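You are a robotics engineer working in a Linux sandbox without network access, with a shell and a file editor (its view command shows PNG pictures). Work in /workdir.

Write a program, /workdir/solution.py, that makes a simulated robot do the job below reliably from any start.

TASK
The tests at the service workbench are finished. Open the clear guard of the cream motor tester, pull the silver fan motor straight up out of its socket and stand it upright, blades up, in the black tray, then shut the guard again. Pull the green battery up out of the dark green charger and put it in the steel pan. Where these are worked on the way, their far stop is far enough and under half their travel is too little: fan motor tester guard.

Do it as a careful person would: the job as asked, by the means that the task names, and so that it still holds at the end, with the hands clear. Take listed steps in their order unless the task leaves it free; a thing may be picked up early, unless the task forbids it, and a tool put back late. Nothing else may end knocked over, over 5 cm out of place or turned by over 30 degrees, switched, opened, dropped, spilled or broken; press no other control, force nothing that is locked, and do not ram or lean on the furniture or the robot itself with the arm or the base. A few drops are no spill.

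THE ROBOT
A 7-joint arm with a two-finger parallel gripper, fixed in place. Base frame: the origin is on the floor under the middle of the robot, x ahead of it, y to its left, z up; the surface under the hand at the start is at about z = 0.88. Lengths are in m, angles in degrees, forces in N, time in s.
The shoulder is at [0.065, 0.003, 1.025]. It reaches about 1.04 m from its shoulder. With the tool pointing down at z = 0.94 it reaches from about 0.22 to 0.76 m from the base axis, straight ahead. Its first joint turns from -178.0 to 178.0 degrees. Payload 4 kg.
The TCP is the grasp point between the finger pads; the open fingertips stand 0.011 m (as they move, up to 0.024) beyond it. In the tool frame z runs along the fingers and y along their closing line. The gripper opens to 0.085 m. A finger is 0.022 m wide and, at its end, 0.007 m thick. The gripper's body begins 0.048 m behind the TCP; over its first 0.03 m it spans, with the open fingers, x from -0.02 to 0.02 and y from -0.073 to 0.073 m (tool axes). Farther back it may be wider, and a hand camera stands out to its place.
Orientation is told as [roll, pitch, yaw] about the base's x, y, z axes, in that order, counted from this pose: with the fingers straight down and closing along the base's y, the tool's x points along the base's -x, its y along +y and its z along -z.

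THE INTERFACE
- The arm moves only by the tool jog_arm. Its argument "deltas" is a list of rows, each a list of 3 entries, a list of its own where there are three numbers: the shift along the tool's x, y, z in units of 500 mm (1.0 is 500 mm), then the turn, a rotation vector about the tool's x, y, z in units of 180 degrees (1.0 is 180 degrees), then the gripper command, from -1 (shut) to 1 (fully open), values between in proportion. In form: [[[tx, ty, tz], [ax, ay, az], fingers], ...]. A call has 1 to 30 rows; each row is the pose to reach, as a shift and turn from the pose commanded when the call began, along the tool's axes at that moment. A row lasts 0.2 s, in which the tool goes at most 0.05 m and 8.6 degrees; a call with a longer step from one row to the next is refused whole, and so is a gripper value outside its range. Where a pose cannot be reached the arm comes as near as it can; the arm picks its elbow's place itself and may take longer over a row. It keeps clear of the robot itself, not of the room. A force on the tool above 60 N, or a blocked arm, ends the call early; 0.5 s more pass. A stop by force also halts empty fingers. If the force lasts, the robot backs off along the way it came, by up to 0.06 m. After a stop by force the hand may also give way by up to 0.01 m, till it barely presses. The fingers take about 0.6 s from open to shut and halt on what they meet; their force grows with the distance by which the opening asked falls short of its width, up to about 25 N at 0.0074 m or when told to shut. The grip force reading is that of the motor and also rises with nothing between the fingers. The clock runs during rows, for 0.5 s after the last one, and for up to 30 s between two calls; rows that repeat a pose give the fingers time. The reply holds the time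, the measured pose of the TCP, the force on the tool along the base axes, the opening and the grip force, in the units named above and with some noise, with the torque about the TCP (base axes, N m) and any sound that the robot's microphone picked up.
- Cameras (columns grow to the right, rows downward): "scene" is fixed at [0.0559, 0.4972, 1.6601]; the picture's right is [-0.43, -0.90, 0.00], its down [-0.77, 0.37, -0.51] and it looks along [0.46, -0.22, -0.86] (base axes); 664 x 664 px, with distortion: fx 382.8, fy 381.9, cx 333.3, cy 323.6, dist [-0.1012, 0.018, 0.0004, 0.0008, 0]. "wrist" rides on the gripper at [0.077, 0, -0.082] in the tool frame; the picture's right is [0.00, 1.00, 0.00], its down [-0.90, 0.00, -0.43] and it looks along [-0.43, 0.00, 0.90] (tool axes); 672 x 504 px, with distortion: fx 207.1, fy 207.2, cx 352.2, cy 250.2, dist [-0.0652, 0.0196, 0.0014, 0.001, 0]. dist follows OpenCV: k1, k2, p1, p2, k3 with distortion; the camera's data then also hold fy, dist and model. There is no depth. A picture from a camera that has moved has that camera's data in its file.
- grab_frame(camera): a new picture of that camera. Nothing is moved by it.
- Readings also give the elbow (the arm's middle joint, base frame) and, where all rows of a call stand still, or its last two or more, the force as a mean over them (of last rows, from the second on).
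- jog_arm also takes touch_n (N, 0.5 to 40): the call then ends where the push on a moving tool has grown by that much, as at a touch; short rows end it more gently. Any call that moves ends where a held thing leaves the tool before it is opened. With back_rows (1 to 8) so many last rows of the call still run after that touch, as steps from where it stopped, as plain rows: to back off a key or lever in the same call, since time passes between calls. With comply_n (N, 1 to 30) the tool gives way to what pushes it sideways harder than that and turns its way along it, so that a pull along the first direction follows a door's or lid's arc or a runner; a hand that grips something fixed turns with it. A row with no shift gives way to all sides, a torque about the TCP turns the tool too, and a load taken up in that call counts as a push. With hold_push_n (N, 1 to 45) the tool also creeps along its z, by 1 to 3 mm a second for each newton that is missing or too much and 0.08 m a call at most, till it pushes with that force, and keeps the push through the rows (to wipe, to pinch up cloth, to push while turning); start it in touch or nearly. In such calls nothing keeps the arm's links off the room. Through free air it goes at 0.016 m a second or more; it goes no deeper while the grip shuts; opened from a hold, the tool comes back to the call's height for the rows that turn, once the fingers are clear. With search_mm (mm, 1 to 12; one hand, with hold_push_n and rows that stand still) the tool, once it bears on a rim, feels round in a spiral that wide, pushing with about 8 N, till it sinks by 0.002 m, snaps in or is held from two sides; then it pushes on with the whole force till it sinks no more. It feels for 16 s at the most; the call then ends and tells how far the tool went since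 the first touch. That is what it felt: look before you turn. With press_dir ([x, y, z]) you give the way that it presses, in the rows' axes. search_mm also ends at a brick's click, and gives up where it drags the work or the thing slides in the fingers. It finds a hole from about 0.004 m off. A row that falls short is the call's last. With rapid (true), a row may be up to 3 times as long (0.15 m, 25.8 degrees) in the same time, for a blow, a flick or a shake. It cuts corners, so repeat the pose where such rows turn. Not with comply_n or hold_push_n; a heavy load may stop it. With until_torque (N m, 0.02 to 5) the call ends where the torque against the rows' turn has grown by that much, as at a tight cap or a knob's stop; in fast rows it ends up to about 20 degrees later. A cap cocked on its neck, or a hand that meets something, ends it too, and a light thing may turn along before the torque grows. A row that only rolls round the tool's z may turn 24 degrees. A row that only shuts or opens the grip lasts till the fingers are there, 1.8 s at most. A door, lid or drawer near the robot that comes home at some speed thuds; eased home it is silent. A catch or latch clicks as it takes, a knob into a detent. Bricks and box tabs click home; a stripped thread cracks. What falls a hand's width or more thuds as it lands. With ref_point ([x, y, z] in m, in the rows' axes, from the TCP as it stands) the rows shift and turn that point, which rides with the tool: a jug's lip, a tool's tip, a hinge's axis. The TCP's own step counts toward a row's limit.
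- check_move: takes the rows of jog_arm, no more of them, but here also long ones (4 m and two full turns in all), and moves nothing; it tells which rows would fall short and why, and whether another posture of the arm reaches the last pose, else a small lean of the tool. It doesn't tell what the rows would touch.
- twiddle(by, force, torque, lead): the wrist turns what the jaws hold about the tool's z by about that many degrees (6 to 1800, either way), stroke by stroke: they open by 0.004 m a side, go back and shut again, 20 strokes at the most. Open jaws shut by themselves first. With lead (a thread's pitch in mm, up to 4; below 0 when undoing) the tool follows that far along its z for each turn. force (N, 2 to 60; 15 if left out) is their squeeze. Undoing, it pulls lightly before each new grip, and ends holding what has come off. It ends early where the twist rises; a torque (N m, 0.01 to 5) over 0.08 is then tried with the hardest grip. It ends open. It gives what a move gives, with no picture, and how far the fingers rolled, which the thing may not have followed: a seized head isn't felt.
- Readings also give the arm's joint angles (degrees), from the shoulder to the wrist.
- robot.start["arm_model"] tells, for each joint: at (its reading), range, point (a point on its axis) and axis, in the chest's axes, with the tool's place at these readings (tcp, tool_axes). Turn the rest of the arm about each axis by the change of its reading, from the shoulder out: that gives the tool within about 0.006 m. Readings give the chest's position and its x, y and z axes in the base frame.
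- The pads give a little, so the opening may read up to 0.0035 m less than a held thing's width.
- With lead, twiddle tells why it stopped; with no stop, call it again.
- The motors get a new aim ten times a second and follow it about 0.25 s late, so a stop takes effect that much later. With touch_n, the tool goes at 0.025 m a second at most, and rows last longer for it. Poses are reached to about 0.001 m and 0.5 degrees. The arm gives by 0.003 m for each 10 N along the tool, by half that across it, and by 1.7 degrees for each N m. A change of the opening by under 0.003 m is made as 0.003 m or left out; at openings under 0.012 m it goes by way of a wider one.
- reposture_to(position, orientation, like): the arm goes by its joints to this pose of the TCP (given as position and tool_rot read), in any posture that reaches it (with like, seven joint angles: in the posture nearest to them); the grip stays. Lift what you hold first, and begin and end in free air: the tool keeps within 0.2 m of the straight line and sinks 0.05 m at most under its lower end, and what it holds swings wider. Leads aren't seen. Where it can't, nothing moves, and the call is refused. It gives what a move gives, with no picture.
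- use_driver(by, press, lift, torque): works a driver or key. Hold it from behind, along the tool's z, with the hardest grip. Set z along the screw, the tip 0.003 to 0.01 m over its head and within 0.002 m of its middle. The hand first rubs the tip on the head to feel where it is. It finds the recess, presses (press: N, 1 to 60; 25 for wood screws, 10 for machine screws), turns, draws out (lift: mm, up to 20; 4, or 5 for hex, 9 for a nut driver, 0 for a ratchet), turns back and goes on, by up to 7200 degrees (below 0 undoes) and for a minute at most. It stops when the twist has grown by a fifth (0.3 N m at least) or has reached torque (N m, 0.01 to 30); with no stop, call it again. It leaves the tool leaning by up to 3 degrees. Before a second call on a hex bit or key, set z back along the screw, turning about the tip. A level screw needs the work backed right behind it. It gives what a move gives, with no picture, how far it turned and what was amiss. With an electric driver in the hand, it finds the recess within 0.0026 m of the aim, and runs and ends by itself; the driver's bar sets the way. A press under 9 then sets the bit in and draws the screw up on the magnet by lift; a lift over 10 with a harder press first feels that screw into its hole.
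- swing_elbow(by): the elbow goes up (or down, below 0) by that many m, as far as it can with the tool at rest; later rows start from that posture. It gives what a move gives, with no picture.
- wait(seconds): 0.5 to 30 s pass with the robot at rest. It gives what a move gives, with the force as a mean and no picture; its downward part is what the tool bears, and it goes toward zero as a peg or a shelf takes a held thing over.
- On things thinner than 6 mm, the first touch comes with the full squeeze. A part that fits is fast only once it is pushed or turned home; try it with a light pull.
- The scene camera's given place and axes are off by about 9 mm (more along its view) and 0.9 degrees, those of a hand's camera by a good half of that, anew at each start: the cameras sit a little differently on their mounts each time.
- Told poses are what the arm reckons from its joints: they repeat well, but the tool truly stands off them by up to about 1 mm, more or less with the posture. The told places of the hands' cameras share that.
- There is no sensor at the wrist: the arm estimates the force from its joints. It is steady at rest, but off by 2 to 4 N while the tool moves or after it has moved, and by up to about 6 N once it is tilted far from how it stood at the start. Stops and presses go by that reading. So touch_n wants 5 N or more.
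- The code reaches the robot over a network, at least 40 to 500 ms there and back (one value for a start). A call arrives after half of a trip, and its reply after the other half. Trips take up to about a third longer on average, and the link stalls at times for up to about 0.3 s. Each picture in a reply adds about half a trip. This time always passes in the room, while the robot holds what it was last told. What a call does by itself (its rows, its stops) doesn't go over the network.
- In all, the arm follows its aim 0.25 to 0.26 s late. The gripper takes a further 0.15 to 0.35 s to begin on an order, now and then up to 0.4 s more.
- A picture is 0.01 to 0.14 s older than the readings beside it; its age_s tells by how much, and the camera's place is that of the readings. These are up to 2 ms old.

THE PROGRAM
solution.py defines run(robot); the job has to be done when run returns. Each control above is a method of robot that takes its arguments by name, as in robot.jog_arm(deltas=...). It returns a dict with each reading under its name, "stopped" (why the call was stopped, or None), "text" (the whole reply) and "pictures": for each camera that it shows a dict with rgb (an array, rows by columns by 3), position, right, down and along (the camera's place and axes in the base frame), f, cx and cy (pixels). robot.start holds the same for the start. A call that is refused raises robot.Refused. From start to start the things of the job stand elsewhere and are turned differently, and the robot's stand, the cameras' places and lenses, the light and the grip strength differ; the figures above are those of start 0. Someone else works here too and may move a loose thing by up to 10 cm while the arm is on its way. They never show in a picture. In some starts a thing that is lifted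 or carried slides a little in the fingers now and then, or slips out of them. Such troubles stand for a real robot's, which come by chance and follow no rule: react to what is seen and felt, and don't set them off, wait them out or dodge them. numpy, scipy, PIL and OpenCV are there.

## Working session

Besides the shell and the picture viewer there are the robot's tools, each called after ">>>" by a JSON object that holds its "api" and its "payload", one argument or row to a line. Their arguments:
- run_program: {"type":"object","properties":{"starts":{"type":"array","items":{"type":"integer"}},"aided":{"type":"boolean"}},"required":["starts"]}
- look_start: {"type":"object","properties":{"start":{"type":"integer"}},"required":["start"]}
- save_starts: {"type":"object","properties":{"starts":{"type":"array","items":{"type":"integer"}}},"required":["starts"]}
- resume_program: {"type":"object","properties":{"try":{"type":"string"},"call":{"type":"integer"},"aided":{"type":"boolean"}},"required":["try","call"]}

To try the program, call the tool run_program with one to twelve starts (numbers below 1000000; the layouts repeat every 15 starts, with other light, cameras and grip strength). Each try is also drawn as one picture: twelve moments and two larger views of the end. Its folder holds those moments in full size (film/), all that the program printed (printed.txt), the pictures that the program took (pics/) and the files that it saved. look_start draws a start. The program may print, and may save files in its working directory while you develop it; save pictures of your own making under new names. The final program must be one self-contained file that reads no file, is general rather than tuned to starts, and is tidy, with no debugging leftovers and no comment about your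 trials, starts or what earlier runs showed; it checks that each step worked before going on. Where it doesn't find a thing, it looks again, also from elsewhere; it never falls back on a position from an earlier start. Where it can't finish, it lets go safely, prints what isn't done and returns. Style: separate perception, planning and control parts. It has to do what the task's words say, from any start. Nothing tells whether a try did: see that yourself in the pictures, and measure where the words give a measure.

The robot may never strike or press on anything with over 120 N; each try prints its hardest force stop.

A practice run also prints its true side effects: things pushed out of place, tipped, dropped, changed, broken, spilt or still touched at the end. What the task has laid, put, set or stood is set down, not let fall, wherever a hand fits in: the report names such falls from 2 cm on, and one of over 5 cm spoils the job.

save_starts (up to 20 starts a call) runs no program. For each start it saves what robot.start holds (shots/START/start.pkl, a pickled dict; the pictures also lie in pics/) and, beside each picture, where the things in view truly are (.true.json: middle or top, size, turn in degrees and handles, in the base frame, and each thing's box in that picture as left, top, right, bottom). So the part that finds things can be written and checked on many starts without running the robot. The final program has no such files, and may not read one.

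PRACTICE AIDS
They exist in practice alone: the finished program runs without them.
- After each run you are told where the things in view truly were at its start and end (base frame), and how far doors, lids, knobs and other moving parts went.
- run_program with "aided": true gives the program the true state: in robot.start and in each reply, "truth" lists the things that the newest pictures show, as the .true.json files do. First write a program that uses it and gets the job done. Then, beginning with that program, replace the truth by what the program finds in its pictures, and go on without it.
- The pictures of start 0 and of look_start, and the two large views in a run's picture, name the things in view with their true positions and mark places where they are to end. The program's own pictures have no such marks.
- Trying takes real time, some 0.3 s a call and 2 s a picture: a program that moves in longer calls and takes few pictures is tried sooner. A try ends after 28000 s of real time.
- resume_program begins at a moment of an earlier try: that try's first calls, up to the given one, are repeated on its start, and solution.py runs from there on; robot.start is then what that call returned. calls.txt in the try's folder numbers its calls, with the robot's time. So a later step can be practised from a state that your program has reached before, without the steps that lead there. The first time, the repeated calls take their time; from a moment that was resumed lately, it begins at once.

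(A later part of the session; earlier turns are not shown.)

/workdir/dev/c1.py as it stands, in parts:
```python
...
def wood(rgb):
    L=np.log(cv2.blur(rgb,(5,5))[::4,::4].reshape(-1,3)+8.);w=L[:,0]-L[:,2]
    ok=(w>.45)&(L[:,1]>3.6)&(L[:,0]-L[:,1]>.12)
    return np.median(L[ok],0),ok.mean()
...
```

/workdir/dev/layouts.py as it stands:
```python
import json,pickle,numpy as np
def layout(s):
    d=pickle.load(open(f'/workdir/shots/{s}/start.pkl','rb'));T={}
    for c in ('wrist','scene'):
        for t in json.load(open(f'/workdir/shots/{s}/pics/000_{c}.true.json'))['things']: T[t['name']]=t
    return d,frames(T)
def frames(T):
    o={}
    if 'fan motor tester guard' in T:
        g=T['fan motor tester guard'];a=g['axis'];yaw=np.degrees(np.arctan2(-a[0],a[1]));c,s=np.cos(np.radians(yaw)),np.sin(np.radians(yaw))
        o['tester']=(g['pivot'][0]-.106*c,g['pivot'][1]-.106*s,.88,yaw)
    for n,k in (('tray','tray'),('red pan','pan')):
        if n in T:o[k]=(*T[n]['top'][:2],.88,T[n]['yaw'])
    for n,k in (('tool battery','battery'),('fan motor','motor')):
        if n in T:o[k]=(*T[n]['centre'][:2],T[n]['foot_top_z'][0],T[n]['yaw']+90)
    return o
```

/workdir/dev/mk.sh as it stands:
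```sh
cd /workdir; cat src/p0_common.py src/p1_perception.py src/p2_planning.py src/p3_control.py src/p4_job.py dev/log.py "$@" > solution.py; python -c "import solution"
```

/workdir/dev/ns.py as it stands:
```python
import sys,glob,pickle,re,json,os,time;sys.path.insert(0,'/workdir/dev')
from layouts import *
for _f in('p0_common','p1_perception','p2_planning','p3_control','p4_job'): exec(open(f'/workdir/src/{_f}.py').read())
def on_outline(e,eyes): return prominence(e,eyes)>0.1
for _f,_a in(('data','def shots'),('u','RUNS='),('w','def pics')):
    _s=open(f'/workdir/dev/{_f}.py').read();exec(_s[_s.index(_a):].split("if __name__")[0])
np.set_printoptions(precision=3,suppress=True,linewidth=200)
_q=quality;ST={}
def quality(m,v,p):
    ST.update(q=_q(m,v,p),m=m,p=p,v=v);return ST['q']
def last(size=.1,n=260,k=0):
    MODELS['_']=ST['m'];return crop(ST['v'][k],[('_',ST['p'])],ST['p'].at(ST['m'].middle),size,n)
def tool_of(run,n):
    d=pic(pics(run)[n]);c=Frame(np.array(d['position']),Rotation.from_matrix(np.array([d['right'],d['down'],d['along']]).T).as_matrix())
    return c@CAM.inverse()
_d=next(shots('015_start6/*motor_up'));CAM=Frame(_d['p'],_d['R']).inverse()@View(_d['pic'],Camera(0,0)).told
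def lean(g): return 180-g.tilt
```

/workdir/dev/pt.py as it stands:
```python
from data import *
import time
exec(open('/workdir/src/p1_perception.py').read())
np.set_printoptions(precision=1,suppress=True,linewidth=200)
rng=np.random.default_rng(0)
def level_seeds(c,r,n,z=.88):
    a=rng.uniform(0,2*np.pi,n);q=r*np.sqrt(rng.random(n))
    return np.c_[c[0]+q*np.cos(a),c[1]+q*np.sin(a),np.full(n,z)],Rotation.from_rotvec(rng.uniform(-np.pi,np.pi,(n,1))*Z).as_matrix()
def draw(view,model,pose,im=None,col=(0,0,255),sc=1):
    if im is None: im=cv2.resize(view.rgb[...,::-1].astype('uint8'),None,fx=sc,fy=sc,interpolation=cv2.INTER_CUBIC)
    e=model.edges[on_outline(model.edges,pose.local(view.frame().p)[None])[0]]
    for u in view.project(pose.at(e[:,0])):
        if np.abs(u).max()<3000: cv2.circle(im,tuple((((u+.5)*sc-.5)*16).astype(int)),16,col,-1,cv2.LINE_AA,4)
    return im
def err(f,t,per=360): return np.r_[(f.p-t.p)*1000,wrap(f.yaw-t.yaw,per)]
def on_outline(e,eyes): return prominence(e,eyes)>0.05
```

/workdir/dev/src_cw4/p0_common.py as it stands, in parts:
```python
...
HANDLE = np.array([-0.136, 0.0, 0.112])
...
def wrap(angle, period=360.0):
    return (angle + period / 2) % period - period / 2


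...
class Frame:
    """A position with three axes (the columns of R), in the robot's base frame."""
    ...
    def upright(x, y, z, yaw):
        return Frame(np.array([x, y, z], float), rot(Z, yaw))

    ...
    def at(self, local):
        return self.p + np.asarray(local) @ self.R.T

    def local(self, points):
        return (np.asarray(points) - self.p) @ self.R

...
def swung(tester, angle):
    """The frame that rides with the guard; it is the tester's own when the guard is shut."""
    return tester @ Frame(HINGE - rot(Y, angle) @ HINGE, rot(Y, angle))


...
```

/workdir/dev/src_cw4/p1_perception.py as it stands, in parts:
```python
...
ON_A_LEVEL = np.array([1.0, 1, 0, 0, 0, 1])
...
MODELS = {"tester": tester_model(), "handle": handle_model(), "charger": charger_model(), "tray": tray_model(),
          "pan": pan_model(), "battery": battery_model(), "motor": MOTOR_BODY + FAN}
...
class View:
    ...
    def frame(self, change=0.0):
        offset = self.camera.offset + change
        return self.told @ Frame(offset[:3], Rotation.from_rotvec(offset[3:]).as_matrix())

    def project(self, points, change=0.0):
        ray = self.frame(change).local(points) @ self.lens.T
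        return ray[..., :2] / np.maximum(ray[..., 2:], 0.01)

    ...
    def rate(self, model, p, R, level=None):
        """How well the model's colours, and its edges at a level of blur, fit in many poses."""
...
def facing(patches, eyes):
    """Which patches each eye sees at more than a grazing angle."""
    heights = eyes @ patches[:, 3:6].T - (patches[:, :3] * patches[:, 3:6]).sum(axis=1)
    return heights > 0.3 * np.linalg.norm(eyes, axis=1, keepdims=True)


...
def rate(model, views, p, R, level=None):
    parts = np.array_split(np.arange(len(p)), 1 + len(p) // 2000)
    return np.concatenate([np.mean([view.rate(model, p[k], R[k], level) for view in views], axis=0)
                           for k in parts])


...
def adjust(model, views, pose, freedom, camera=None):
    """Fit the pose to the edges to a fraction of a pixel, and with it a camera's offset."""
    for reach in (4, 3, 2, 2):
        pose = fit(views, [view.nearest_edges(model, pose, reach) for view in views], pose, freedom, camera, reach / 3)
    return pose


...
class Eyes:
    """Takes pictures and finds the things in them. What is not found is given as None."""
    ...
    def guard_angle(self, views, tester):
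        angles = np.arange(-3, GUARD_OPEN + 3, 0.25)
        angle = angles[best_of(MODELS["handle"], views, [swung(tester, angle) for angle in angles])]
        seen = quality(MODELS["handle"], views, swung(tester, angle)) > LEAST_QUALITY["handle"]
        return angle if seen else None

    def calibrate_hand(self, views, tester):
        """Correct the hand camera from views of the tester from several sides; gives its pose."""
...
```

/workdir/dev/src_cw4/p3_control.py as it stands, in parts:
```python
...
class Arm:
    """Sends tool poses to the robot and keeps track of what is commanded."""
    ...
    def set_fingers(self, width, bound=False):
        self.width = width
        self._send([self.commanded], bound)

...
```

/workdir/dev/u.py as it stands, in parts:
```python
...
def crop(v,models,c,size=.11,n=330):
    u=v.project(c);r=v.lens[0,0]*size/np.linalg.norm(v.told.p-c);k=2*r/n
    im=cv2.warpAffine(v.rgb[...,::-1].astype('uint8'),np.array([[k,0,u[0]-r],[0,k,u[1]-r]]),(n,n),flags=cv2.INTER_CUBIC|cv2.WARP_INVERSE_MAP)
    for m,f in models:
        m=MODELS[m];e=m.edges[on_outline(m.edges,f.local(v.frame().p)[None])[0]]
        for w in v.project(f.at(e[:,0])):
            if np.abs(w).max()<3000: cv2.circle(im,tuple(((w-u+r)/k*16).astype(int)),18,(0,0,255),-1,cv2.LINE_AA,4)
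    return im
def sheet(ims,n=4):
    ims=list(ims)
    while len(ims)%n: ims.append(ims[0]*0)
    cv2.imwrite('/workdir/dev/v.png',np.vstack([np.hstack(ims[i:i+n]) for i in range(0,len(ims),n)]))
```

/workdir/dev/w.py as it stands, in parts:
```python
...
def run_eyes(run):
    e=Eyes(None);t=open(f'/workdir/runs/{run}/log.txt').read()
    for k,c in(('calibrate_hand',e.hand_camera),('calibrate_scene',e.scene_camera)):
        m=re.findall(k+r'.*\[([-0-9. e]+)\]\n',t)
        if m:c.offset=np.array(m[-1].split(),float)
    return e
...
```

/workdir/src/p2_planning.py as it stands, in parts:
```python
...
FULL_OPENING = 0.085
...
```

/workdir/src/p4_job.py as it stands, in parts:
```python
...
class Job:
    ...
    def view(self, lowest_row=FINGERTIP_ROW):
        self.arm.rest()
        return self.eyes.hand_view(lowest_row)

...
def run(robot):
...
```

```bash
cd /workdir && cat dev/w.py dev/u.py; sed -n 1,200p dev/data.py; grep -h "find_\|guard_angle\|motor_grip\|measure_swing" runs/023_start{6,15}/log.txt | cut -c1-150
```

```text
from u import *
import json,os,re
def pics(run):
    "pictures in the order taken; index 0 is unused (start), so pic n of the log is entry n"
    return [None]+[f for f in sorted(glob.glob(f'/workdir/runs/{run}/pics/*.png')) if not os.path.basename(f).startswith('000')]
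def pic(f):
    d=json.load(open(f[:-4]+'.json'));d['rgb']=cv2.imread(f)[...,::-1].copy();return d
def run_eyes(run):
    e=Eyes(None);t=open(f'/workdir/runs/{run}/log.txt').read()
    for k,c in(('calibrate_hand',e.hand_camera),('calibrate_scene',e.scene_camera)):
        m=re.findall(k+r'.*\[([-0-9. e]+)\]\n',t)
        if m:c.offset=np.array(m[-1].split(),float)
    return e
def view(e,run,n):
    f=pics(run)[n];return View(pic(f),e.hand_camera,280) if 'wrist' in f else View(pic(f),e.scene_camera)
if __name__=='__main__':
    ims=[]
    for a in sys.argv[3:]:
        run,ns=a.split(':')
        for n in ns.split(','):
            im=cv2.imread(pics(run)[int(n)]);im=im[80:584] if im.shape[0]>600 else im;im=cv2.copyMakeBorder(im,0,0,0,672-im.shape[1],0)
            im=cv2.resize(im,None,fx=float(sys.argv[2]),fy=float(sys.argv[2]),interpolation=cv2.INTER_AREA);cv2.putText(im,run+':'+n,(5,16),0,.5,(0,0,255),1);ims.append(im)
    sheet(ims,int(sys.argv[1]))
from pt import *
RUNS=['015_start0','013_start1','017_start2','013_start3','017_start4','017_start5','013_start6','017_start7','017_start8','017_start9']
C=pickle.load(open('/workdir/dev/cams.pk','rb'));C={k.split('start')[1]:v for k,v in C.items()}
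def eyes(run,cal=True):
    e=Eyes(None)
    if cal:e.hand_camera.offset=C[run.split('start')[1]].copy()
    return e
def views(e,run,*tags,row=280):
    D=[d for t in tags for d in list(shots(f'{run}/*{t}'))[:1]];return D,[View(d['pic'],e.hand_camera,row) if d['kind']=='wrist' else View(d['pic'],e.scene_camera) for d in D]
def tilt(f): return np.degrees(np.arccos(np.clip(f.R[2,2],-1,1)))
def crop(v,models,c,size=.11,n=330):
    u=v.project(c);r=v.lens[0,0]*size/np.linalg.norm(v.told.p-c);k=2*r/n
    im=cv2.warpAffine(v.rgb[...,::-1].astype('uint8'),np.array([[k,0,u[0]-r],[0,k,u[1]-r]]),(n,n),flags=cv2.INTER_CUBIC|cv2.WARP_INVERSE_MAP)
    for m,f in models:
        m=MODELS[m];e=m.edges[on_outline(m.edges,f.local(v.frame().p)[None])[0]]
        for w in v.project(f.at(e[:,0])):
            if np.abs(w).max()<3000: cv2.circle(im,tuple(((w-u+r)/k*16).astype(int)),18,(0,0,255),-1,cv2.LINE_AA,4)
    return im
def sheet(ims,n=4):
    ims=list(ims)
    while len(ims)%n: ims.append(ims[0]*0)
    cv2.imwrite('/workdir/dev/v.png',np.vstack([np.hstack(ims[i:i+n]) for i in range(0,len(ims),n)]))
import sys,glob,pickle,re;sys.path.insert(0,'/workdir/dev')
from layouts import *
from cam import *
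exec(open('/workdir/src/p0_common.py').read())
def shots(pat):
    for f in sorted(glob.glob(f'/workdir/runs/{pat}.pkl')):
        d=pickle.load(open(f,'rb'))
        if 'all' not in d: continue
        d['name']=f[14:-4]; d['kind'],d['pic']=list(d['pictures'].items())[0]
        s=int(re.search(r'start(\d+)',f).group(1)); d['start']=s
        d['F']={k:Frame.upright(*v) for k,v in frames(d['all']).items()}
        d['F']['charger']=d['F']['tester']@Frame.upright(.125,-.355,0,0)
        yield d
t0 find_level tester [1] [0.1 0.  0. ] 0.8 -> ([ 0.643 -0.101  0.88 ] y-44.6 t0.0) q0.51 raw([ 0.643 -0.101  0.88 ] y-44.6 t0.0) pic0
t8 find_level tester [1] [ 0.643 -0.101  0.88 ] 0.15 -> ([ 0.618 -0.112  0.88 ] y-45.0 t0.0) q0.74 pic1
t20 find_level tester [1] [ 0.618 -0.112  0.88 ] 0.05 -> ([ 0.622 -0.11   0.88 ] y-45.0 t0.0) q0.73 pic3
t20 find_level tester [1] [ 0.618 -0.112  0.88 ] 0.05 -> ([ 0.618 -0.114  0.88 ] y-45.1 t0.0) q0.70 pic3
t20 find_level charger [1] [0.1 0.  0. ] 0.8 -> ([ 0.476 -0.455  0.88 ] y-45.2 t0.0) q0.61 pic3
t25 find_level charger [1] [ 0.476 -0.455  0.88 ] 0.15 -> ([ 0.462 -0.458  0.88 ] y-45.0 t0.0) q0.62 pic4
t25 find_level pan [1] [0.1 0.  0. ] 0.8 -> ([ 0.165 -0.39   0.88 ] y-72.1 t0.0) q0.74 pic4
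t30 find_level pan [1] [ 0.165 -0.39   0.88 ] 0.15 -> ([ 0.151 -0.39   0.88 ] y107.3 t0.0) q0.76 pic5
t30 find_level tray [1] [0.1 0.  0. ] 0.8 -> ([ 0.3  -0.13  0.88] y-179.0 t0.0) q0.67 pic5
t38 find_level tray [1] [ 0.3  -0.13  0.88] 0.15 -> ([ 0.29  -0.138  0.88 ] y1.4 t0.0) q0.85 pic6
t49 guard_angle -> 0.0 q0.78
t71 guard_angle -> 95.0 q0.83
t77 find_level tray [1] [ 0.29  -0.138  0.88 ] 0.15 -> ([ 0.289 -0.139  0.88 ] y-178.6 t0.0) q0.85 pic9
t92 find_near motor [2] ([ 0.626 -0.118  0.93 ] y-45.0 t0.0) 0.01 -> ([ 0.627 -0.118  0.931] y-53.0 t1.2) q0.75 pic11
t104 motor_grip -> ([-0.029  0.     0.033] y0.0 t117.4) q0.64
t104 measure_swing -> -1.389043349038758 op 0.0740 tcp [ 0.609 -0.099  1.001]
t110 motor_grip -> ([-0.028  0.     0.033] y0.0 t117.7) q0.66
t110 measure_swing -> -1.65148800673213 op 0.0740 tcp [ 0.293 -0.115  1.003]
t126 find_near motor [2] ([ 0.289 -0.143  0.884] y-96.6 t0.0) 0.03 -> ([ 0.289 -0.143  0.885] y-95.5 t0.5) q0.75 pic15
t126 find_level tray [2] [ 0.289 -0.139  0.88 ] 0.11 -> ([ 0.29  -0.136  0.88 ] y1.5 t0.0) q0.64 pic15
t135 guard_angle -> 94.25 q0.81
t156 guard_angle -> 0.5 q0.65
t169 find_level charger [1] [ 0.462 -0.458  0.88 ] 0.15 -> ([ 0.462 -0.458  0.88 ] y-45.0 t0.0) q0.62 pic18
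t169 find_level battery [1] [ 0.412 -0.479  0.88 ] 0.1 0.9400000000000001 -> ([ 0.462 -0.457  0.94 ] y134.5 t0.0) q0.94 pic18
t173 find_level pan [1] [ 0.151 -0.39   0.88 ] 0.15 -> ([ 0.152 -0.391  0.88 ] y107.4 t0.0) q0.75 pic19
t193 find_level pan [1] [ 0.152 -0.391  0.88 ] 0.13 -> ([ 0.153 -0.392  0.88 ] y107.6 t0.0) q0.65 pic20
t223 find_loose battery [2] [ 0.152 -0.391  0.884] 0.06 -> ([ 0.152 -0.391  0.907] y-45.6 t3.6) q0.83 pic22
t223 find_level pan [2] [ 0.152 -0.391  0.88 ] 0.11 -> ([ 0.152 -0.39   0.88 ] y107.6 t0.0) q0.64 pic22
t0 find_level tester [1] [0.1 0.  0. ] 0.8 -> ([0.584 0.516 0.88 ] y0.5 t0.0) q0.78 pic0
t7 find_level tester [1] [0.584 0.516 0.88 ] 0.15 -> ([0.58  0.512 0.88 ] y0.5 t0.0) q0.75 pic1
t22 find_level tester [1] [0.58  0.512 0.88 ] 0.05 -> ([0.577 0.503 0.88 ] y0.3 t0.0) q0.81 pic3
t22 find_level tester [1] [0.58  0.512 0.88 ] 0.05 -> ([0.581 0.506 0.88 ] y0.1 t0.0) q0.70 pic3
t22 find_level charger [1] [0.1 0.  0. ] 0.8 -> ([0.711 0.163 0.88 ] y0.2 t0.0) q0.59 pic3
t27 find_level charger [1] [0.711 0.163 0.88 ] 0.15 -> ([0.699 0.154 0.88 ] y0.2 t0.0) q0.59 pic4
t27 find_level pan [1] [0.1 0.  0. ] 0.8 -> ([0.317 0.139 0.88 ] y-94.0 t0.0) q0.64 pic4
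t32 find_level pan [1] [0.317 0.139 0.88 ] 0.15 -> ([0.302 0.131 0.88 ] y85.7 t0.0) q0.70 pic5
t32 find_level tray [1] [0.1 0.  0. ] 0.8 -> ([0.304 0.359 0.88 ] y-89.6 t0.0) q0.77 pic5
t37 find_level tray [1] [0.304 0.359 0.88 ] 0.15 -> ([0.289 0.351 0.88 ] y90.2 t0.0) q0.71 pic6
t46 guard_angle -> 0.0 q0.76
t67 guard_angle -> 94.5 q0.87
t72 find_level tray [1] [0.289 0.351 0.88 ] 0.15 -> ([0.288 0.351 0.88 ] y-89.8 t0.0) q0.75 pic9
t90 find_near motor [2] ([0.574 0.51  0.93 ] y0.3 t0.0) 0.01 -> ([0.575 0.511 0.93 ] y82.9 t1.1) q0.72 pic11
t102 motor_grip -> ([-0.025  0.     0.033] y0.0 t116.4) q0.64
t102 measure_swing -> -0.37905346582004995 op 0.0740 tcp [0.549 0.511 1.002]
t109 motor_grip -> ([-0.026  0.     0.032] y0.0 t116.2) q0.68
t109 measure_swing -> -0.18765940704314232 op 0.0740 tcp [0.266 0.353 1.002]
t126 find_near motor [2] ([0.292 0.351 0.884] y0.2 t0.0) 0.03 -> ([0.305 0.351 0.883] y0.1 t0.3) q0.73 pic15
t126 find_level tray [2] [0.288 0.351 0.88 ] 0.11 -> ([0.293 0.353 0.88 ] y90.5 t0.0) q0.54 raw([0.293 0.353 0.88 ] y90.5 t0.0) pic15
t136 guard_angle -> 94.5 q0.73
t158 guard_angle -> 0.0 q0.43
t170 find_level charger [1] [0.699 0.154 0.88 ] 0.15 -> ([0.699 0.155 0.88 ] y0.3 t0.0) q0.65 pic18
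t170 find_level battery [1] [0.679 0.105 0.88 ] 0.1 0.9400000000000001 -> ([0.698 0.156 0.94 ] y0.2 t0.0) q0.92 pic18
t175 find_level pan [1] [0.302 0.131 0.88 ] 0.15 -> ([0.302 0.132 0.88 ] y-94.2 t0.0) q0.72 pic19
t197 find_level pan [1] [0.302 0.132 0.88 ] 0.13 -> ([0.302 0.131 0.88 ] y-94.3 t0.0) q0.62 pic20
t221 find_loose battery [2] [0.302 0.132 0.884] 0.06 -> ([0.303 0.13  0.905] y-45.1 t2.2) q0.83 pic22
t221 find_level pan [2] [0.302 0.132 0.88 ] 0.11 -> ([0.302 0.131 0.88 ] y85.8 t0.0) q0.54 raw([0.302 0.131 0.88 ] y85.8 t0.0) pic22
```

```bash
cd /workdir && ls runs/023_start19 runs/023_start19/film; grep -n "" runs/023_start19/calls.txt | sed -n 55,75p | cut -c1-260; cd dev; python w.py 3 0.75 023_start2:8,16,17 023_start19:19,15 023_start15:17
```

```text
runs/023_start19:
calls.txt
film
film.png
log.txt
pics
printed.txt
solution.py

runs/023_start19/film:
00_0s.png
01_17s.png
02_29s.png
03_49s.png
04_66s.png
05_87s.png
06_100s.png
07_124s.png
08_151s.png
09_179s.png
10_205s.png
11_242s.png
55:55 106.6 s jog_arm
56:56 108.8 s jog_arm
57:57 110.1 s wait
58:58 110.2 s grab_frame
59:59 116.8 s jog_arm
60:60 117.9 s wait
61:61 118.0 s grab_frame
62:62 120.7 s jog_arm
63:63 124.3 s jog_arm
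64:64 125.5 s jog_arm
65:65 127.0 s jog_arm
66:66 130.2 s jog_arm
67:67 131.4 s jog_arm
68:68 132.6 s wait
69:69 132.7 s grab_frame
70:70 135.3 s jog_arm
71:71 136.5 s wait
72:72 136.7 s grab_frame
73:73 142.5 s reposture_to
74:74 145.1 s reposture_to
75:75 146.2 s wait
```

View /workdir/dev/v.png

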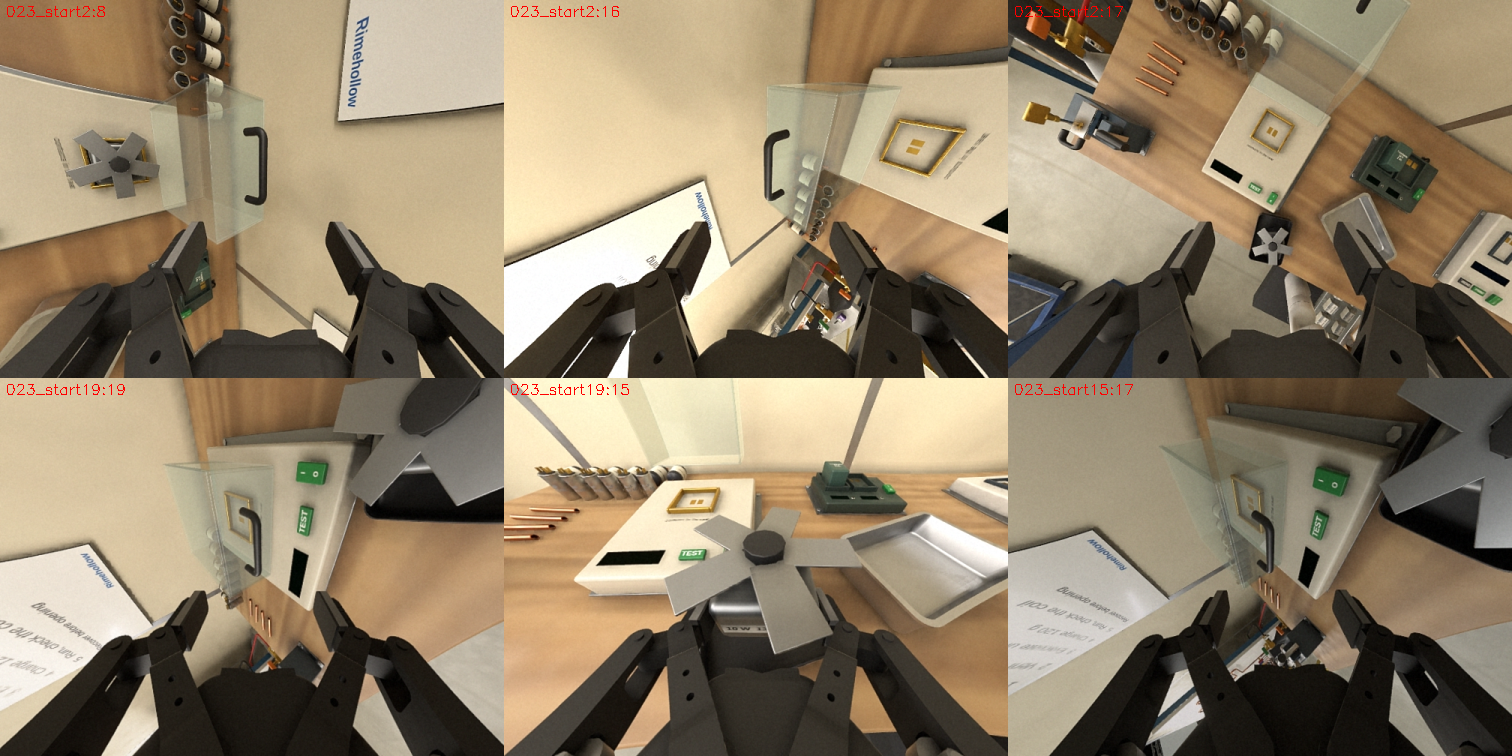

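```bash
cd /workdir/dev && cat > h1.py <<'EOF'
from ns import *
ims=[]
def tester_of(run):
    t=open(f'/workdir/runs/{run}/log.txt').read()
    m=re.findall(r'calibrate_hand.*-> \(\[([-0-9. e]+)\] y([-0-9.]+)',t)[-1]
    return Frame.upright(*np.array(m[0].split(),float),float(m[1]))
if __name__=='__main__':
  for run,n,ang in(('023_start2',7,0),('023_start2',8,95),('023_start2',16,95),('023_start19',19,0),('023_start15',17,0),('023_start6',17,0)):
    e=run_eyes(run);v=view(e,run,n);T=tester_of(run)
    a=e.guard_angle([v],T);print(run,n,a,ST['q'])
    f=swung(T,ang);m=MODELS['handle']
    print('  colour',rate(m,[v],f.p[None],f.R[None]),'L0',rate(m,[v],f.p[None],f.R[None],0),'L1',rate(m,[v],f.p[None],f.R[None],1))
    g=adjust(m,[v],f,np.array([1.,1,1,0,0,0]));print('  adj',f.local(g.p)*1000,quality(m,[v],g))
    ims.append(crop(v,[('handle',f)],f.at(HANDLE),.08,400))
  sheet(ims,3)
EOF
python h1.py; sed -n 1,60p ../runs/023_start2/printed.txt
```

```text
023_start2 7 0.0 0.7614142596721649
  colour [0.672] L0 [0.761] L1 [0.866]
  adj [ 1.63  -0.888 -0.602] 0.7539404034614563
023_start2 8 95.0 0.79975426197052
  colour [0.692] L0 [0.8] L1 [0.905]
  adj [0.512 0.846 0.119] 0.8155448138713837
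023_start2 16 None 0.3378120472556666
  colour [-0.137] L0 [0.268] L1 [0.402]
  adj [-1.499  3.89   1.891] 0.44259039038106013
023_start19 19 -0.25 0.4600203774477306
  colour [0.051] L0 [0.454] L1 [0.575]
  adj [-0.722 -0.526  1.107] 0.4453807598666141
023_start15 17 0.25 0.44312562163059527
  colour [0.073] L0 [0.426] L1 [0.531]
  adj [ 1.115  2.98  -0.295] 0.4635275694040152
023_start6 17 0.5 0.6414670599134344
  colour [0.285] L0 [0.582] L1 [0.723]
  adj [-0.563  1.071  0.516] 0.6464481683153855
Looking again, because the guard's handle was not found.
Stopped, because the guard's handle was not found. Not done: shut the guard; put the battery in the pan.
```

View /workdir/dev/v.png

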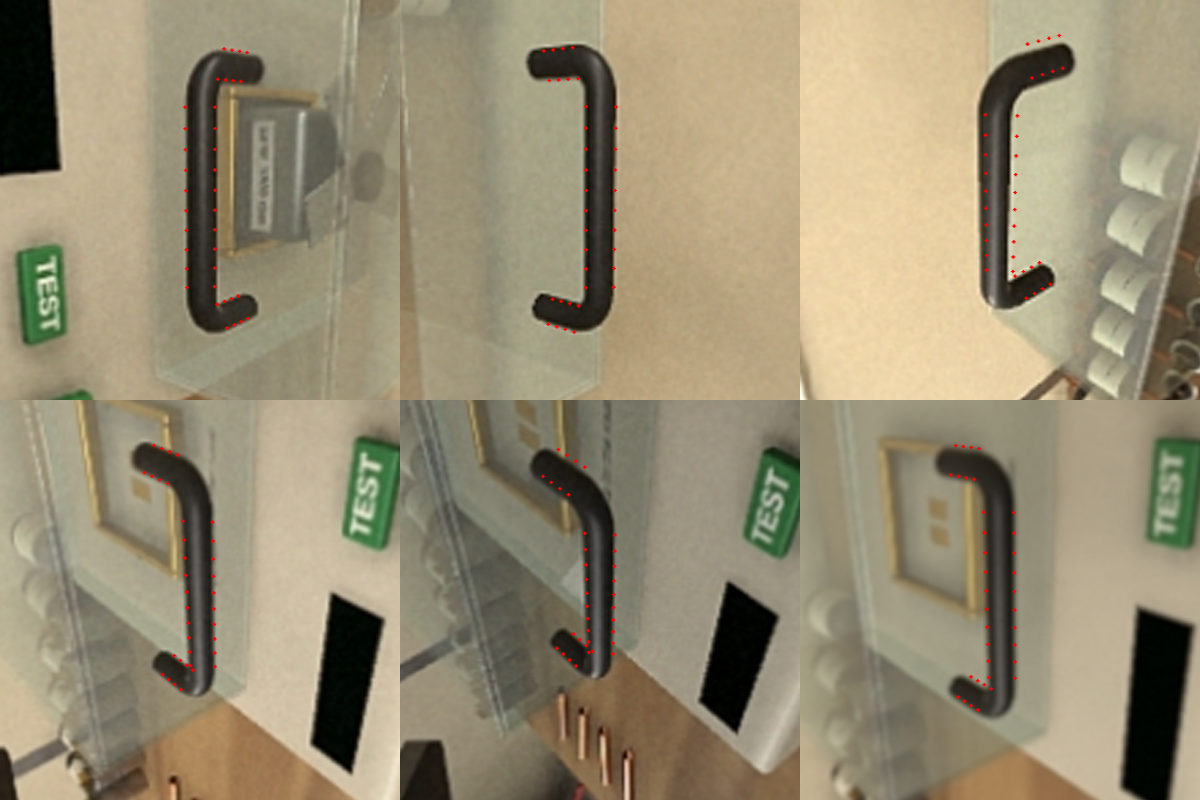

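```bash
cd /workdir/dev && cat layouts.py | head -50; cat > h2.py <<'EOF'
from ns import *
for k in sorted(C): print(k,C[k]*1000)
for f in sorted(glob.glob('/workdir/runs/0[12]*/log.txt')):
    t=open(f).read();m=re.findall(r'calibrate_hand.*-> (.*)',t)
    if m:
        s=int(f.split('start')[1].split('/')[0]);print(f[14:-8],m[-1],layout(s%15)[1]['tester'])
EOF
python h2.py; diff p1_before_weights.py ../src/p1_perception.py | grep -c .
```

```text
import json,pickle,numpy as np
def layout(s):
    d=pickle.load(open(f'/workdir/shots/{s}/start.pkl','rb'));T={}
    for c in ('wrist','scene'):
        for t in json.load(open(f'/workdir/shots/{s}/pics/000_{c}.true.json'))['things']: T[t['name']]=t
    return d,frames(T)
def frames(T):
    o={}
    if 'fan motor tester guard' in T:
        g=T['fan motor tester guard'];a=g['axis'];yaw=np.degrees(np.arctan2(-a[0],a[1]));c,s=np.cos(np.radians(yaw)),np.sin(np.radians(yaw))
        o['tester']=(g['pivot'][0]-.106*c,g['pivot'][1]-.106*s,.88,yaw)
    for n,k in (('tray','tray'),('red pan','pan')):
        if n in T:o[k]=(*T[n]['top'][:2],.88,T[n]['yaw'])
    for n,k in (('tool battery','battery'),('fan motor','motor')):
        if n in T:o[k]=(*T[n]['centre'][:2],T[n]['foot_top_z'][0],T[n]['yaw']+90)
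    return o
0 [ -2.975   0.243  -6.114 -11.233  19.318 -10.672]
1 [ 1.039 -3.368 -5.698  8.422 -0.667  4.102]
2 [-2.033 -2.825 10.381 -3.881  8.176 -3.735]
3 [-1.044 -4.94  -1.415 -4.13   6.239 13.013]
4 [ 1.389 -0.826 -0.526  2.171 11.623 -0.636]
5 [ 5.104  2.071  1.702 -2.809 -0.513 -1.028]
6 [ 2.078 -4.223  4.523  8.591 12.735  7.169]
7 [ 1.279 -0.947  2.988 -7.711  1.834 -4.38 ]
8 [-0.993  4.593  4.309 -0.761  2.856 -5.1  ]
9 [-0.612  1.713  4.045 -0.319  7.073  2.751]
020_start10 ([0.526 0.46  0.88 ] y-0.0 t0.0) [-0.001  0.    -0.008  0.003 -0.001 -0.004] (np.float64(0.525), np.float64(0.46), 0.88, np.float64(-0.0))
021_start0 ([0.575 0.509 0.88 ] y-0.4 t0.0) [ 0.001  0.    -0.006 -0.01   0.005 -0.003] (np.float64(0.5750000000000001), np.float64(0.51), 0.88, np.float64(-0.0))
021_start12 ([ 0.412 -0.474  0.88 ] y-89.8 t0.0) [-0.003  0.001  0.004  0.003 -0.002 -0.001] (np.float64(0.41), np.float64(-0.475), 0.88, np.float64(-90.0))
021_start5 ([0.525 0.461 0.88 ] y0.0 t0.0) [ 0.006  0.001  0.002 -0.003 -0.004 -0.001] (np.float64(0.525), np.float64(0.46), 0.88, np.float64(-0.0))
022_start13 ([0.575 0.461 0.88 ] y0.2 t0.0) [-0.007  0.    -0.001  0.004 -0.    -0.001] (np.float64(0.5750000000000001), np.float64(0.46), 0.88, np.float64(-0.0))
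022_start14 ([0.525 0.361 0.88 ] y0.4 t0.0) [ 0.007  0.    -0.001  0.004 -0.     0.001] (np.float64(0.525), np.float64(0.36), 0.88, np.float64(-0.0))
022_start16 ([ 0.46  -0.475  0.88 ] y-90.1 t0.0) [-0.004 -0.003  0.002 -0.001 -0.    -0.   ] (np.float64(0.46), np.float64(-0.475), 0.88, np.float64(-90.0))
022_start17 ([ 0.46  -0.475  0.88 ] y-89.9 t0.0) [-0.001 -0.005  0.003 -0.003  0.002  0.001] (np.float64(0.46), np.float64(-0.475), 0.88, np.float64(-90.0))
022_start18 ([0.576 0.459 0.88 ] y-0.0 t0.0) [-0.002 -0.002 -0.003  0.005 -0.007 -0.001] (np.float64(0.5750000000000001), np.float64(0.46), 0.88, np.float64(-0.0))
022_start19 ([ 0.51  -0.475  0.88 ] y-90.1 t0.0) [ 0.003  0.002 -0.006  0.003  0.003  0.002] (np.float64(0.51), np.float64(-0.475), 0.88, np.float64(-90.0))
023_start15 ([0.574 0.51  0.88 ] y0.3 t0.0) [-0.007  0.002 -0.007 -0.003  0.006  0.002] (np.float64(0.5750000000000001), np.float64(0.51), 0.88, np.float64(-0.0))
023_start19 ([ 0.51  -0.475  0.88 ] y-90.1 t0.0) [ 0.003  0.002 -0.006  0.003  0.003  0.002] (np.float64(0.51), np.float64(-0.475), 0.88, np.float64(-90.0))
023_start2 ([ 0.459 -0.474  0.88 ] y-90.4 t0.0) [-0.002 -0.001  0.01  -0.001  0.006  0.002] (np.float64(0.46), np.float64(-0.475), 0.88, np.float64(-90.0))
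023_start6 ([ 0.626 -0.118  0.88 ] y-45.0 t0.0) [ 0.004 -0.006  0.004  0.006  0.008  0.004] (np.float64(0.6260466811942259), np.float64(-0.11704668119422597), 0.88, np.float64(-45.0))
230
```

```bash
cd /workdir/dev && cat > h3.py <<'EOF'
from h1 import *
for run,hn in(('021_start0',7),('023_start2',7),('021_start5',7),('023_start6',7)):
    s=run.split('start')[1];TT=Frame.upright(*layout(int(s))[1]['tester'])
    print(run,'true',C[s]*1000)
    for ns in((2,3),(1,2,3),(2,3,hn)):
        e=Eyes(None);V=[view(e,run,n) for n in ns]
        T=e.calibrate_hand(V[:2] if hn in ns else V,TT)
        if T and hn in ns: T=adjust(MODELS['tester']+MODELS['handle'],V,T,ON_A_LEVEL,e.hand_camera)
        if T: print('  ',ns,(e.hand_camera.offset-C[s])*1000,(T.p-TT.p)*1000,'%.2f'%wrap(T.yaw-TT.yaw),[round(lean(tool_of(run,n))) for n in ns])
for run,n,ang in(('023_start2',7,0),('023_start2',16,95),('023_start19',19,0),('023_start15',17,0)):
    e=run_eyes(run);v=view(e,run,n);T=tester_of(run);m=MODELS['handle'];f=adjust(m,[v],swung(T,ang),np.array([1.,1,1,0,0,0]))
    red, green, blue = np.log(cv2.GaussianBlur(v.rgb, (0, 0), 1.0) + 8).transpose(2, 0, 1)
    tone = np.dstack([red - blue, green - (red + blue) / 2, green]);wood = (red - blue > 0.42) & (red - green > 0.12) & (green > 3.6)
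    ref=np.median(tone[wood], axis=0);tone-=ref
    P=m.patches[facing(m.patches,f.local(v.frame().p)[None])[0]];u=v.project(f.at(P[:,:3])).round().astype(int)
    print(run,n,ref,wood.sum());print(tone[u[:,1],u[:,0]].T.round(2))
EOF
python h3.py
```

```text
021_start0 true [ -2.975   0.243  -6.114 -11.233  19.318 -10.672]
   (2, 3) [  3.452   0.246   0.571   1.39  -14.344   8.048] [-0.069 -0.651  0.   ] -0.44 [20, 5]
   (1, 2, 3) [  3.779  -0.712   0.017  -1.874 -16.151   7.102] [-0.126 -0.481  0.   ] -0.49 [20, 20, 5]
   (2, 3, 7) [  3.19   -0.427   0.114  -1.094 -15.968  12.203] [-0.128 -1.283  0.   ] -0.76 [20, 5, 51]
023_start2 true [-2.033 -2.825 10.381 -3.881  8.176 -3.735]
   (2, 3) [-0.483  2.209 -1.301  4.019  0.836  6.889] [-1.975  0.492  0.   ] -0.40 [5, 5]
   (1, 2, 3) [-0.681  0.813 -1.26  -0.662 -1.354 10.219] [-2.29   0.789  0.   ] -0.62 [5, 5, 5]
   (2, 3, 7) [-0.836  0.112 -1.342 -2.943 -0.824  3.47 ] [-0.912  1.284  0.   ] -0.27 [5, 5, 51]
021_start5 true [ 5.104  2.071  1.702 -2.809 -0.513 -1.028]
   (2, 3) [ 0.619 -0.677  0.35  -0.161 -3.349  0.097] [0.238 0.644 0.   ] 0.02 [5, 5]
   (1, 2, 3) [ 0.707 -0.766  0.43  -0.304 -3.682  0.62 ] [0.336 0.501 0.   ] -0.04 [5, 5, 5]
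   (2, 3, 7) [ 0.617 -0.694  0.477  0.008 -2.015 -3.159] [0.201 1.074 0.   ] 0.20 [5, 5, 51]
023_start6 true [ 2.078 -4.223  4.523  8.591 12.735  7.169]
   (2, 3) [ 2.417 -1.271 -0.346 -2.455 -4.296 -3.531] [ 0.361 -0.48   0.   ] 0.01 [5, 5]
   (1, 2, 3) [ 2.428 -1.381 -0.517 -3.089 -2.533 -7.326] [ 0.685 -0.039  0.   ] 0.24 [5, 5, 5]
   (2, 3, 7) [ 1.552 -1.078 -0.862 -3.185 -3.61  -1.022] [ 0.011 -0.328  0.   ] -0.10 [5, 5, 50]
023_start2 7 [0.645 0.065 4.911] 153817
[[-0.5  -0.5  -0.51 -0.5  -0.5  -0.51 -0.4  -0.4  -0.4  -0.42 -0.46 -0.47 -0.45 -0.45 -0.42 -0.39]
 [-0.04 -0.05 -0.05 -0.04 -0.05 -0.05 -0.01 -0.01 -0.01 -0.03 -0.01 -0.06 -0.04 -0.04 -0.04 -0.02]
 [-0.88 -0.66 -0.5  -0.88 -0.66 -0.5  -0.96 -0.91 -0.91 -0.91 -0.89 -0.76 -0.89 -0.89 -0.93 -0.96]]
023_start2 16 [0.632 0.066 4.808] 69910
[[-0.5  -0.51 -0.53 -0.5  -0.51 -0.53 -0.32 -0.33 -0.33 -0.34 -0.31 -0.33 -0.3  -0.31 -0.31 -0.3  -0.3  -0.31 -0.31]
 [-0.04 -0.05 -0.05 -0.04 -0.05 -0.05 -0.01 -0.03 -0.03 -0.03 -0.01 -0.02 -0.02 -0.03 -0.02 -0.02 -0.02 -0.03 -0.02]
 [-0.24 -0.16 -0.14 -0.24 -0.16 -0.14 -0.95 -1.05 -1.05 -1.09 -1.03 -1.04 -1.15 -1.17 -1.12 -1.15 -1.15 -1.17 -1.12]]
023_start19 19 [0.55  0.045 4.926] 71857
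[[-0.48 -0.48 -0.49 -0.48 -0.48 -0.49 -0.33 -0.33 -0.33 -0.31 -0.3  -0.38 -0.37 -0.3  -0.31 -0.37 -0.37 -0.3  -0.31]
 [-0.04 -0.04 -0.04 -0.04 -0.04 -0.04 -0.01  0.01  0.01 -0.01  0.   -0.01 -0.   -0.01  0.   -0.   -0.   -0.01  0.  ]
 [-0.45 -0.41 -0.45 -0.45 -0.41 -0.45 -1.04 -1.04 -1.04 -1.01 -0.98 -0.72 -0.77 -1.17 -1.06 -0.77 -0.77 -1.17 -1.06]]
023_start15 17 [0.582 0.055 4.477] 39814
[[-0.55 -0.56 -0.54 -0.55 -0.55 -0.39 -0.38 -0.38 -0.37 -0.41 -0.36 -0.4  -0.38]
 [-0.04 -0.06 -0.06 -0.05 -0.05 -0.01 -0.01 -0.01 -0.01 -0.01  0.   -0.   -0.01]
 [-0.12 -0.03  0.06 -0.26 -0.26 -0.96 -0.94 -0.92 -0.9  -0.53 -0.87 -0.94 -0.93]]
```

```bash
cd /workdir && cat > dev/x2.py <<'EOF'

def run(robot):
    arm=Arm(robot); print(robot.start['text'])
    arm.width=0; arm.set_fingers(FULL_OPENING); print(arm.reply['text'])
    robot.grab_frame(camera='wrist'); robot.grab_frame(camera='scene')
    arm.set_fingers(FULL_OPENING); print(arm.reply['text'])
EOF
sh dev/mk.sh dev/x2.py
```

```text
(no output)
```

>>> {"api": "resume_program", "payload": {
  "try": "023_start19",
  "call": 64
}}

```text
start 19: the program ran to its end; ended at 129 s after 4 calls; force stops 1, the hardest at 60 N; side effects: none; picture: runs/024_start19/film.png
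truly, at the start (base frame, m): fan motor tester guard middle [0.51, -0.47, 1.0], turned to -0.0 degrees (shut 0.0, open 95.0); fan motor middle [0.51, -0.475, 0.959], turned -180.0 degrees; tray top [0.36, -0.205, 0.884], turned 14.0 degrees; tool battery middle [0.155, -0.6, 0.94], turned -180.0 degrees; red pan top [0.088, -0.301, 0.884], turned -159.0 degrees; deli tray middle [0.36, -0.205, 0.9], turned 14.0 degrees; fan motor tester test key middle [0.47, -0.305, 0.934], slid to -0.0 (shut 0.0, open 0.003); fan motor tester power switch middle [0.41, -0.305, 0.936], turned to -7.0 degrees (shut -7.0, open 7.0)
truly, at the end (base frame, m): fan motor tester guard middle [0.51, -0.61, 1.089], turned to 95.0 degrees (shut 0.0, open 95.0); fan motor middle [0.367, -0.219, 0.913], turned -170.0 degrees; tool battery middle [0.155, -0.6, 0.94], turned -180.0 degrees; red pan top [0.088, -0.301, 0.884], turned -159.0 degrees; deli tray middle [0.361, -0.206, 0.9], turned 15.0 degrees; fan motor blades middle [0.367, -0.219, 0.95], turned to 4.5 degrees (shut 0.0, open 360.0); fan motor tester power switch middle [0.41, -0.305, 0.936], turned to -7.0 degrees (shut -7.0, open 7.0); fan motor tester test key middle [0.47, -0.305, 0.934], slid to -0.0 (shut 0.0, open 0.003); drip pan middle [0.088, -0.301, 0.907], turned -159.0 degrees
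truly, parts that move: fan motor tester guard turns from 0 (shut) to 95 (open) degrees: -0 at the start, -0 to 95 on the way, 95 at the end; fan motor tester test key slides from 0 (shut) to 3 (open) mm: -0 at the start, -0 to -0 on the way, -0 at the end; fan motor tester power switch turns from -7 (shut) to 7 (open) degrees: -7 at the start, -7 to -7 on the way, -7 at the end; fan motor blades turns from 0 (shut) to 360 (open) degrees: 0 at the start, -0.8 to 4.5 on the way, 4.5 at the end; flaring tool screw turns from 0 (shut) to 720 (open) degrees: 0 at the start, 0 to 0 on the way, 0 at the end; battery charger power switch turns from -7 (shut) to 7 (open) degrees: -7 at the start, -7 to -7 on the way, -7 at the end; logger reader read key slides from 0 (shut) to 3 (open) mm: -0 at the start, -0 to -0 on the way, -0 at the end; logger reader print key slides from 0 (shut) to 3 (open) mm: -0 at the start, -0 to -0 on the way, -0 at the end
time: 125.5
position: [0.3607, -0.1821, 0.922]
tool_rot: [-0.1, 61.7, 87.7]
force: [0.3, -0.9, 1.0]
ft_torque: [-0.48, 0.05, -0.33]
opening: 0.0738
grip_force: 33.7
joint angles: [13.6, 34.7, -3.3, 129.6, -114.6, -69.2, 15.2]
elbow: [0.2941, 0.051, 1.3709]
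joints allow a turn about the tool's z of: [260.0, -170.0]
chest position: [-0.0, -0.0, 1.0248]
chest axes: [[1.0, 0.0, 0.0], [0.0, 1.0, 0.0], [0.0, 0.0, 1.0]]
time: 127.0
position: [0.3612, -0.1815, 0.9226]
tool_rot: [0.1, 61.7, 87.8]
force: [3.6, 1.3, 1.6]
mean force: [1.71, 1.78, -1.62]
ft_torque: [0.0, 0.19, -0.46]
opening: 0.0815
grip_force: 0.7
joint angles: [13.6, 34.7, -3.3, 129.5, -114.8, -69.4, 15.5]
elbow: [0.2941, 0.051, 1.3709]
joints allow a turn about the tool's z of: [260.0, -170.0]
chest position: [0.0001, 0.0001, 1.0248]
chest axes: [[1.0, 0.0, -0.0001], [0.0, 1.0, -0.0001], [0.0001, 0.0001, 1.0]]
stops so far: 1, the hardest at 60 N
stopped in row 1: the force on the tool passed its limit at 60 N (the readings are from after the stop); the commanded pose is now the measured one
time: 128.7
position: [0.3603, -0.1818, 0.9225]
tool_rot: [0.0, 61.7, 87.7]
force: [3.0, 0.9, 1.4]
mean force: [3.09, 0.93, 1.43]
ft_torque: [0.03, 0.14, -0.47]
opening: 0.0851
grip_force: 0.0
joint angles: [13.6, 34.6, -3.3, 129.6, -114.8, -69.3, 15.4]
elbow: [0.2931, 0.051, 1.3711]
joints allow a turn about the tool's z of: [260.0, -170.0]
chest position: [-0.0, -0.0, 1.0248]
chest axes: [[1.0, 0.0, 0.0], [0.0, 1.0, 0.0], [0.0, 0.0, 1.0]]
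stops so far: 1, the hardest at 60 N
```

```bash
cd /workdir && ls runs/024_start19/pics runs/024_start19/film; python - <<'EOF'
import cv2,glob,numpy as np
fs=sorted(glob.glob('/workdir/runs/024_start19/pics/*.png'));print(fs)
w=cv2.imread([f for f in fs if 'wrist' in f][-1]);s=cv2.imread([f for f in fs if 'scene' in f][-1]);f=cv2.imread('/workdir/runs/023_start19/film/07_124s.png');print(f.shape,s.shape)
w=cv2.resize(w[150:450,150:550],(800,600),interpolation=cv2.INTER_CUBIC);f=cv2.resize(f,(int(600*f.shape[1]/f.shape[0]),600))
cv2.imwrite('/workdir/dev/v.png',np.hstack([w,f]))
EOF
```

```text
runs/024_start19/film:
00_0s.png
01_17s.png
02_29s.png
03_35s.png
04_49s.png
05_60s.png
06_73s.png
07_87s.png
08_100s.png
09_107s.png
10_124s.png
11_129s.png

runs/024_start19/pics:
085_wrist.json
085_wrist.png
086_scene.json
086_scene.png
['/workdir/runs/024_start19/pics/085_wrist.png', '/workdir/runs/024_start19/pics/086_scene.png']
(400, 640, 3) (664, 664, 3)
```

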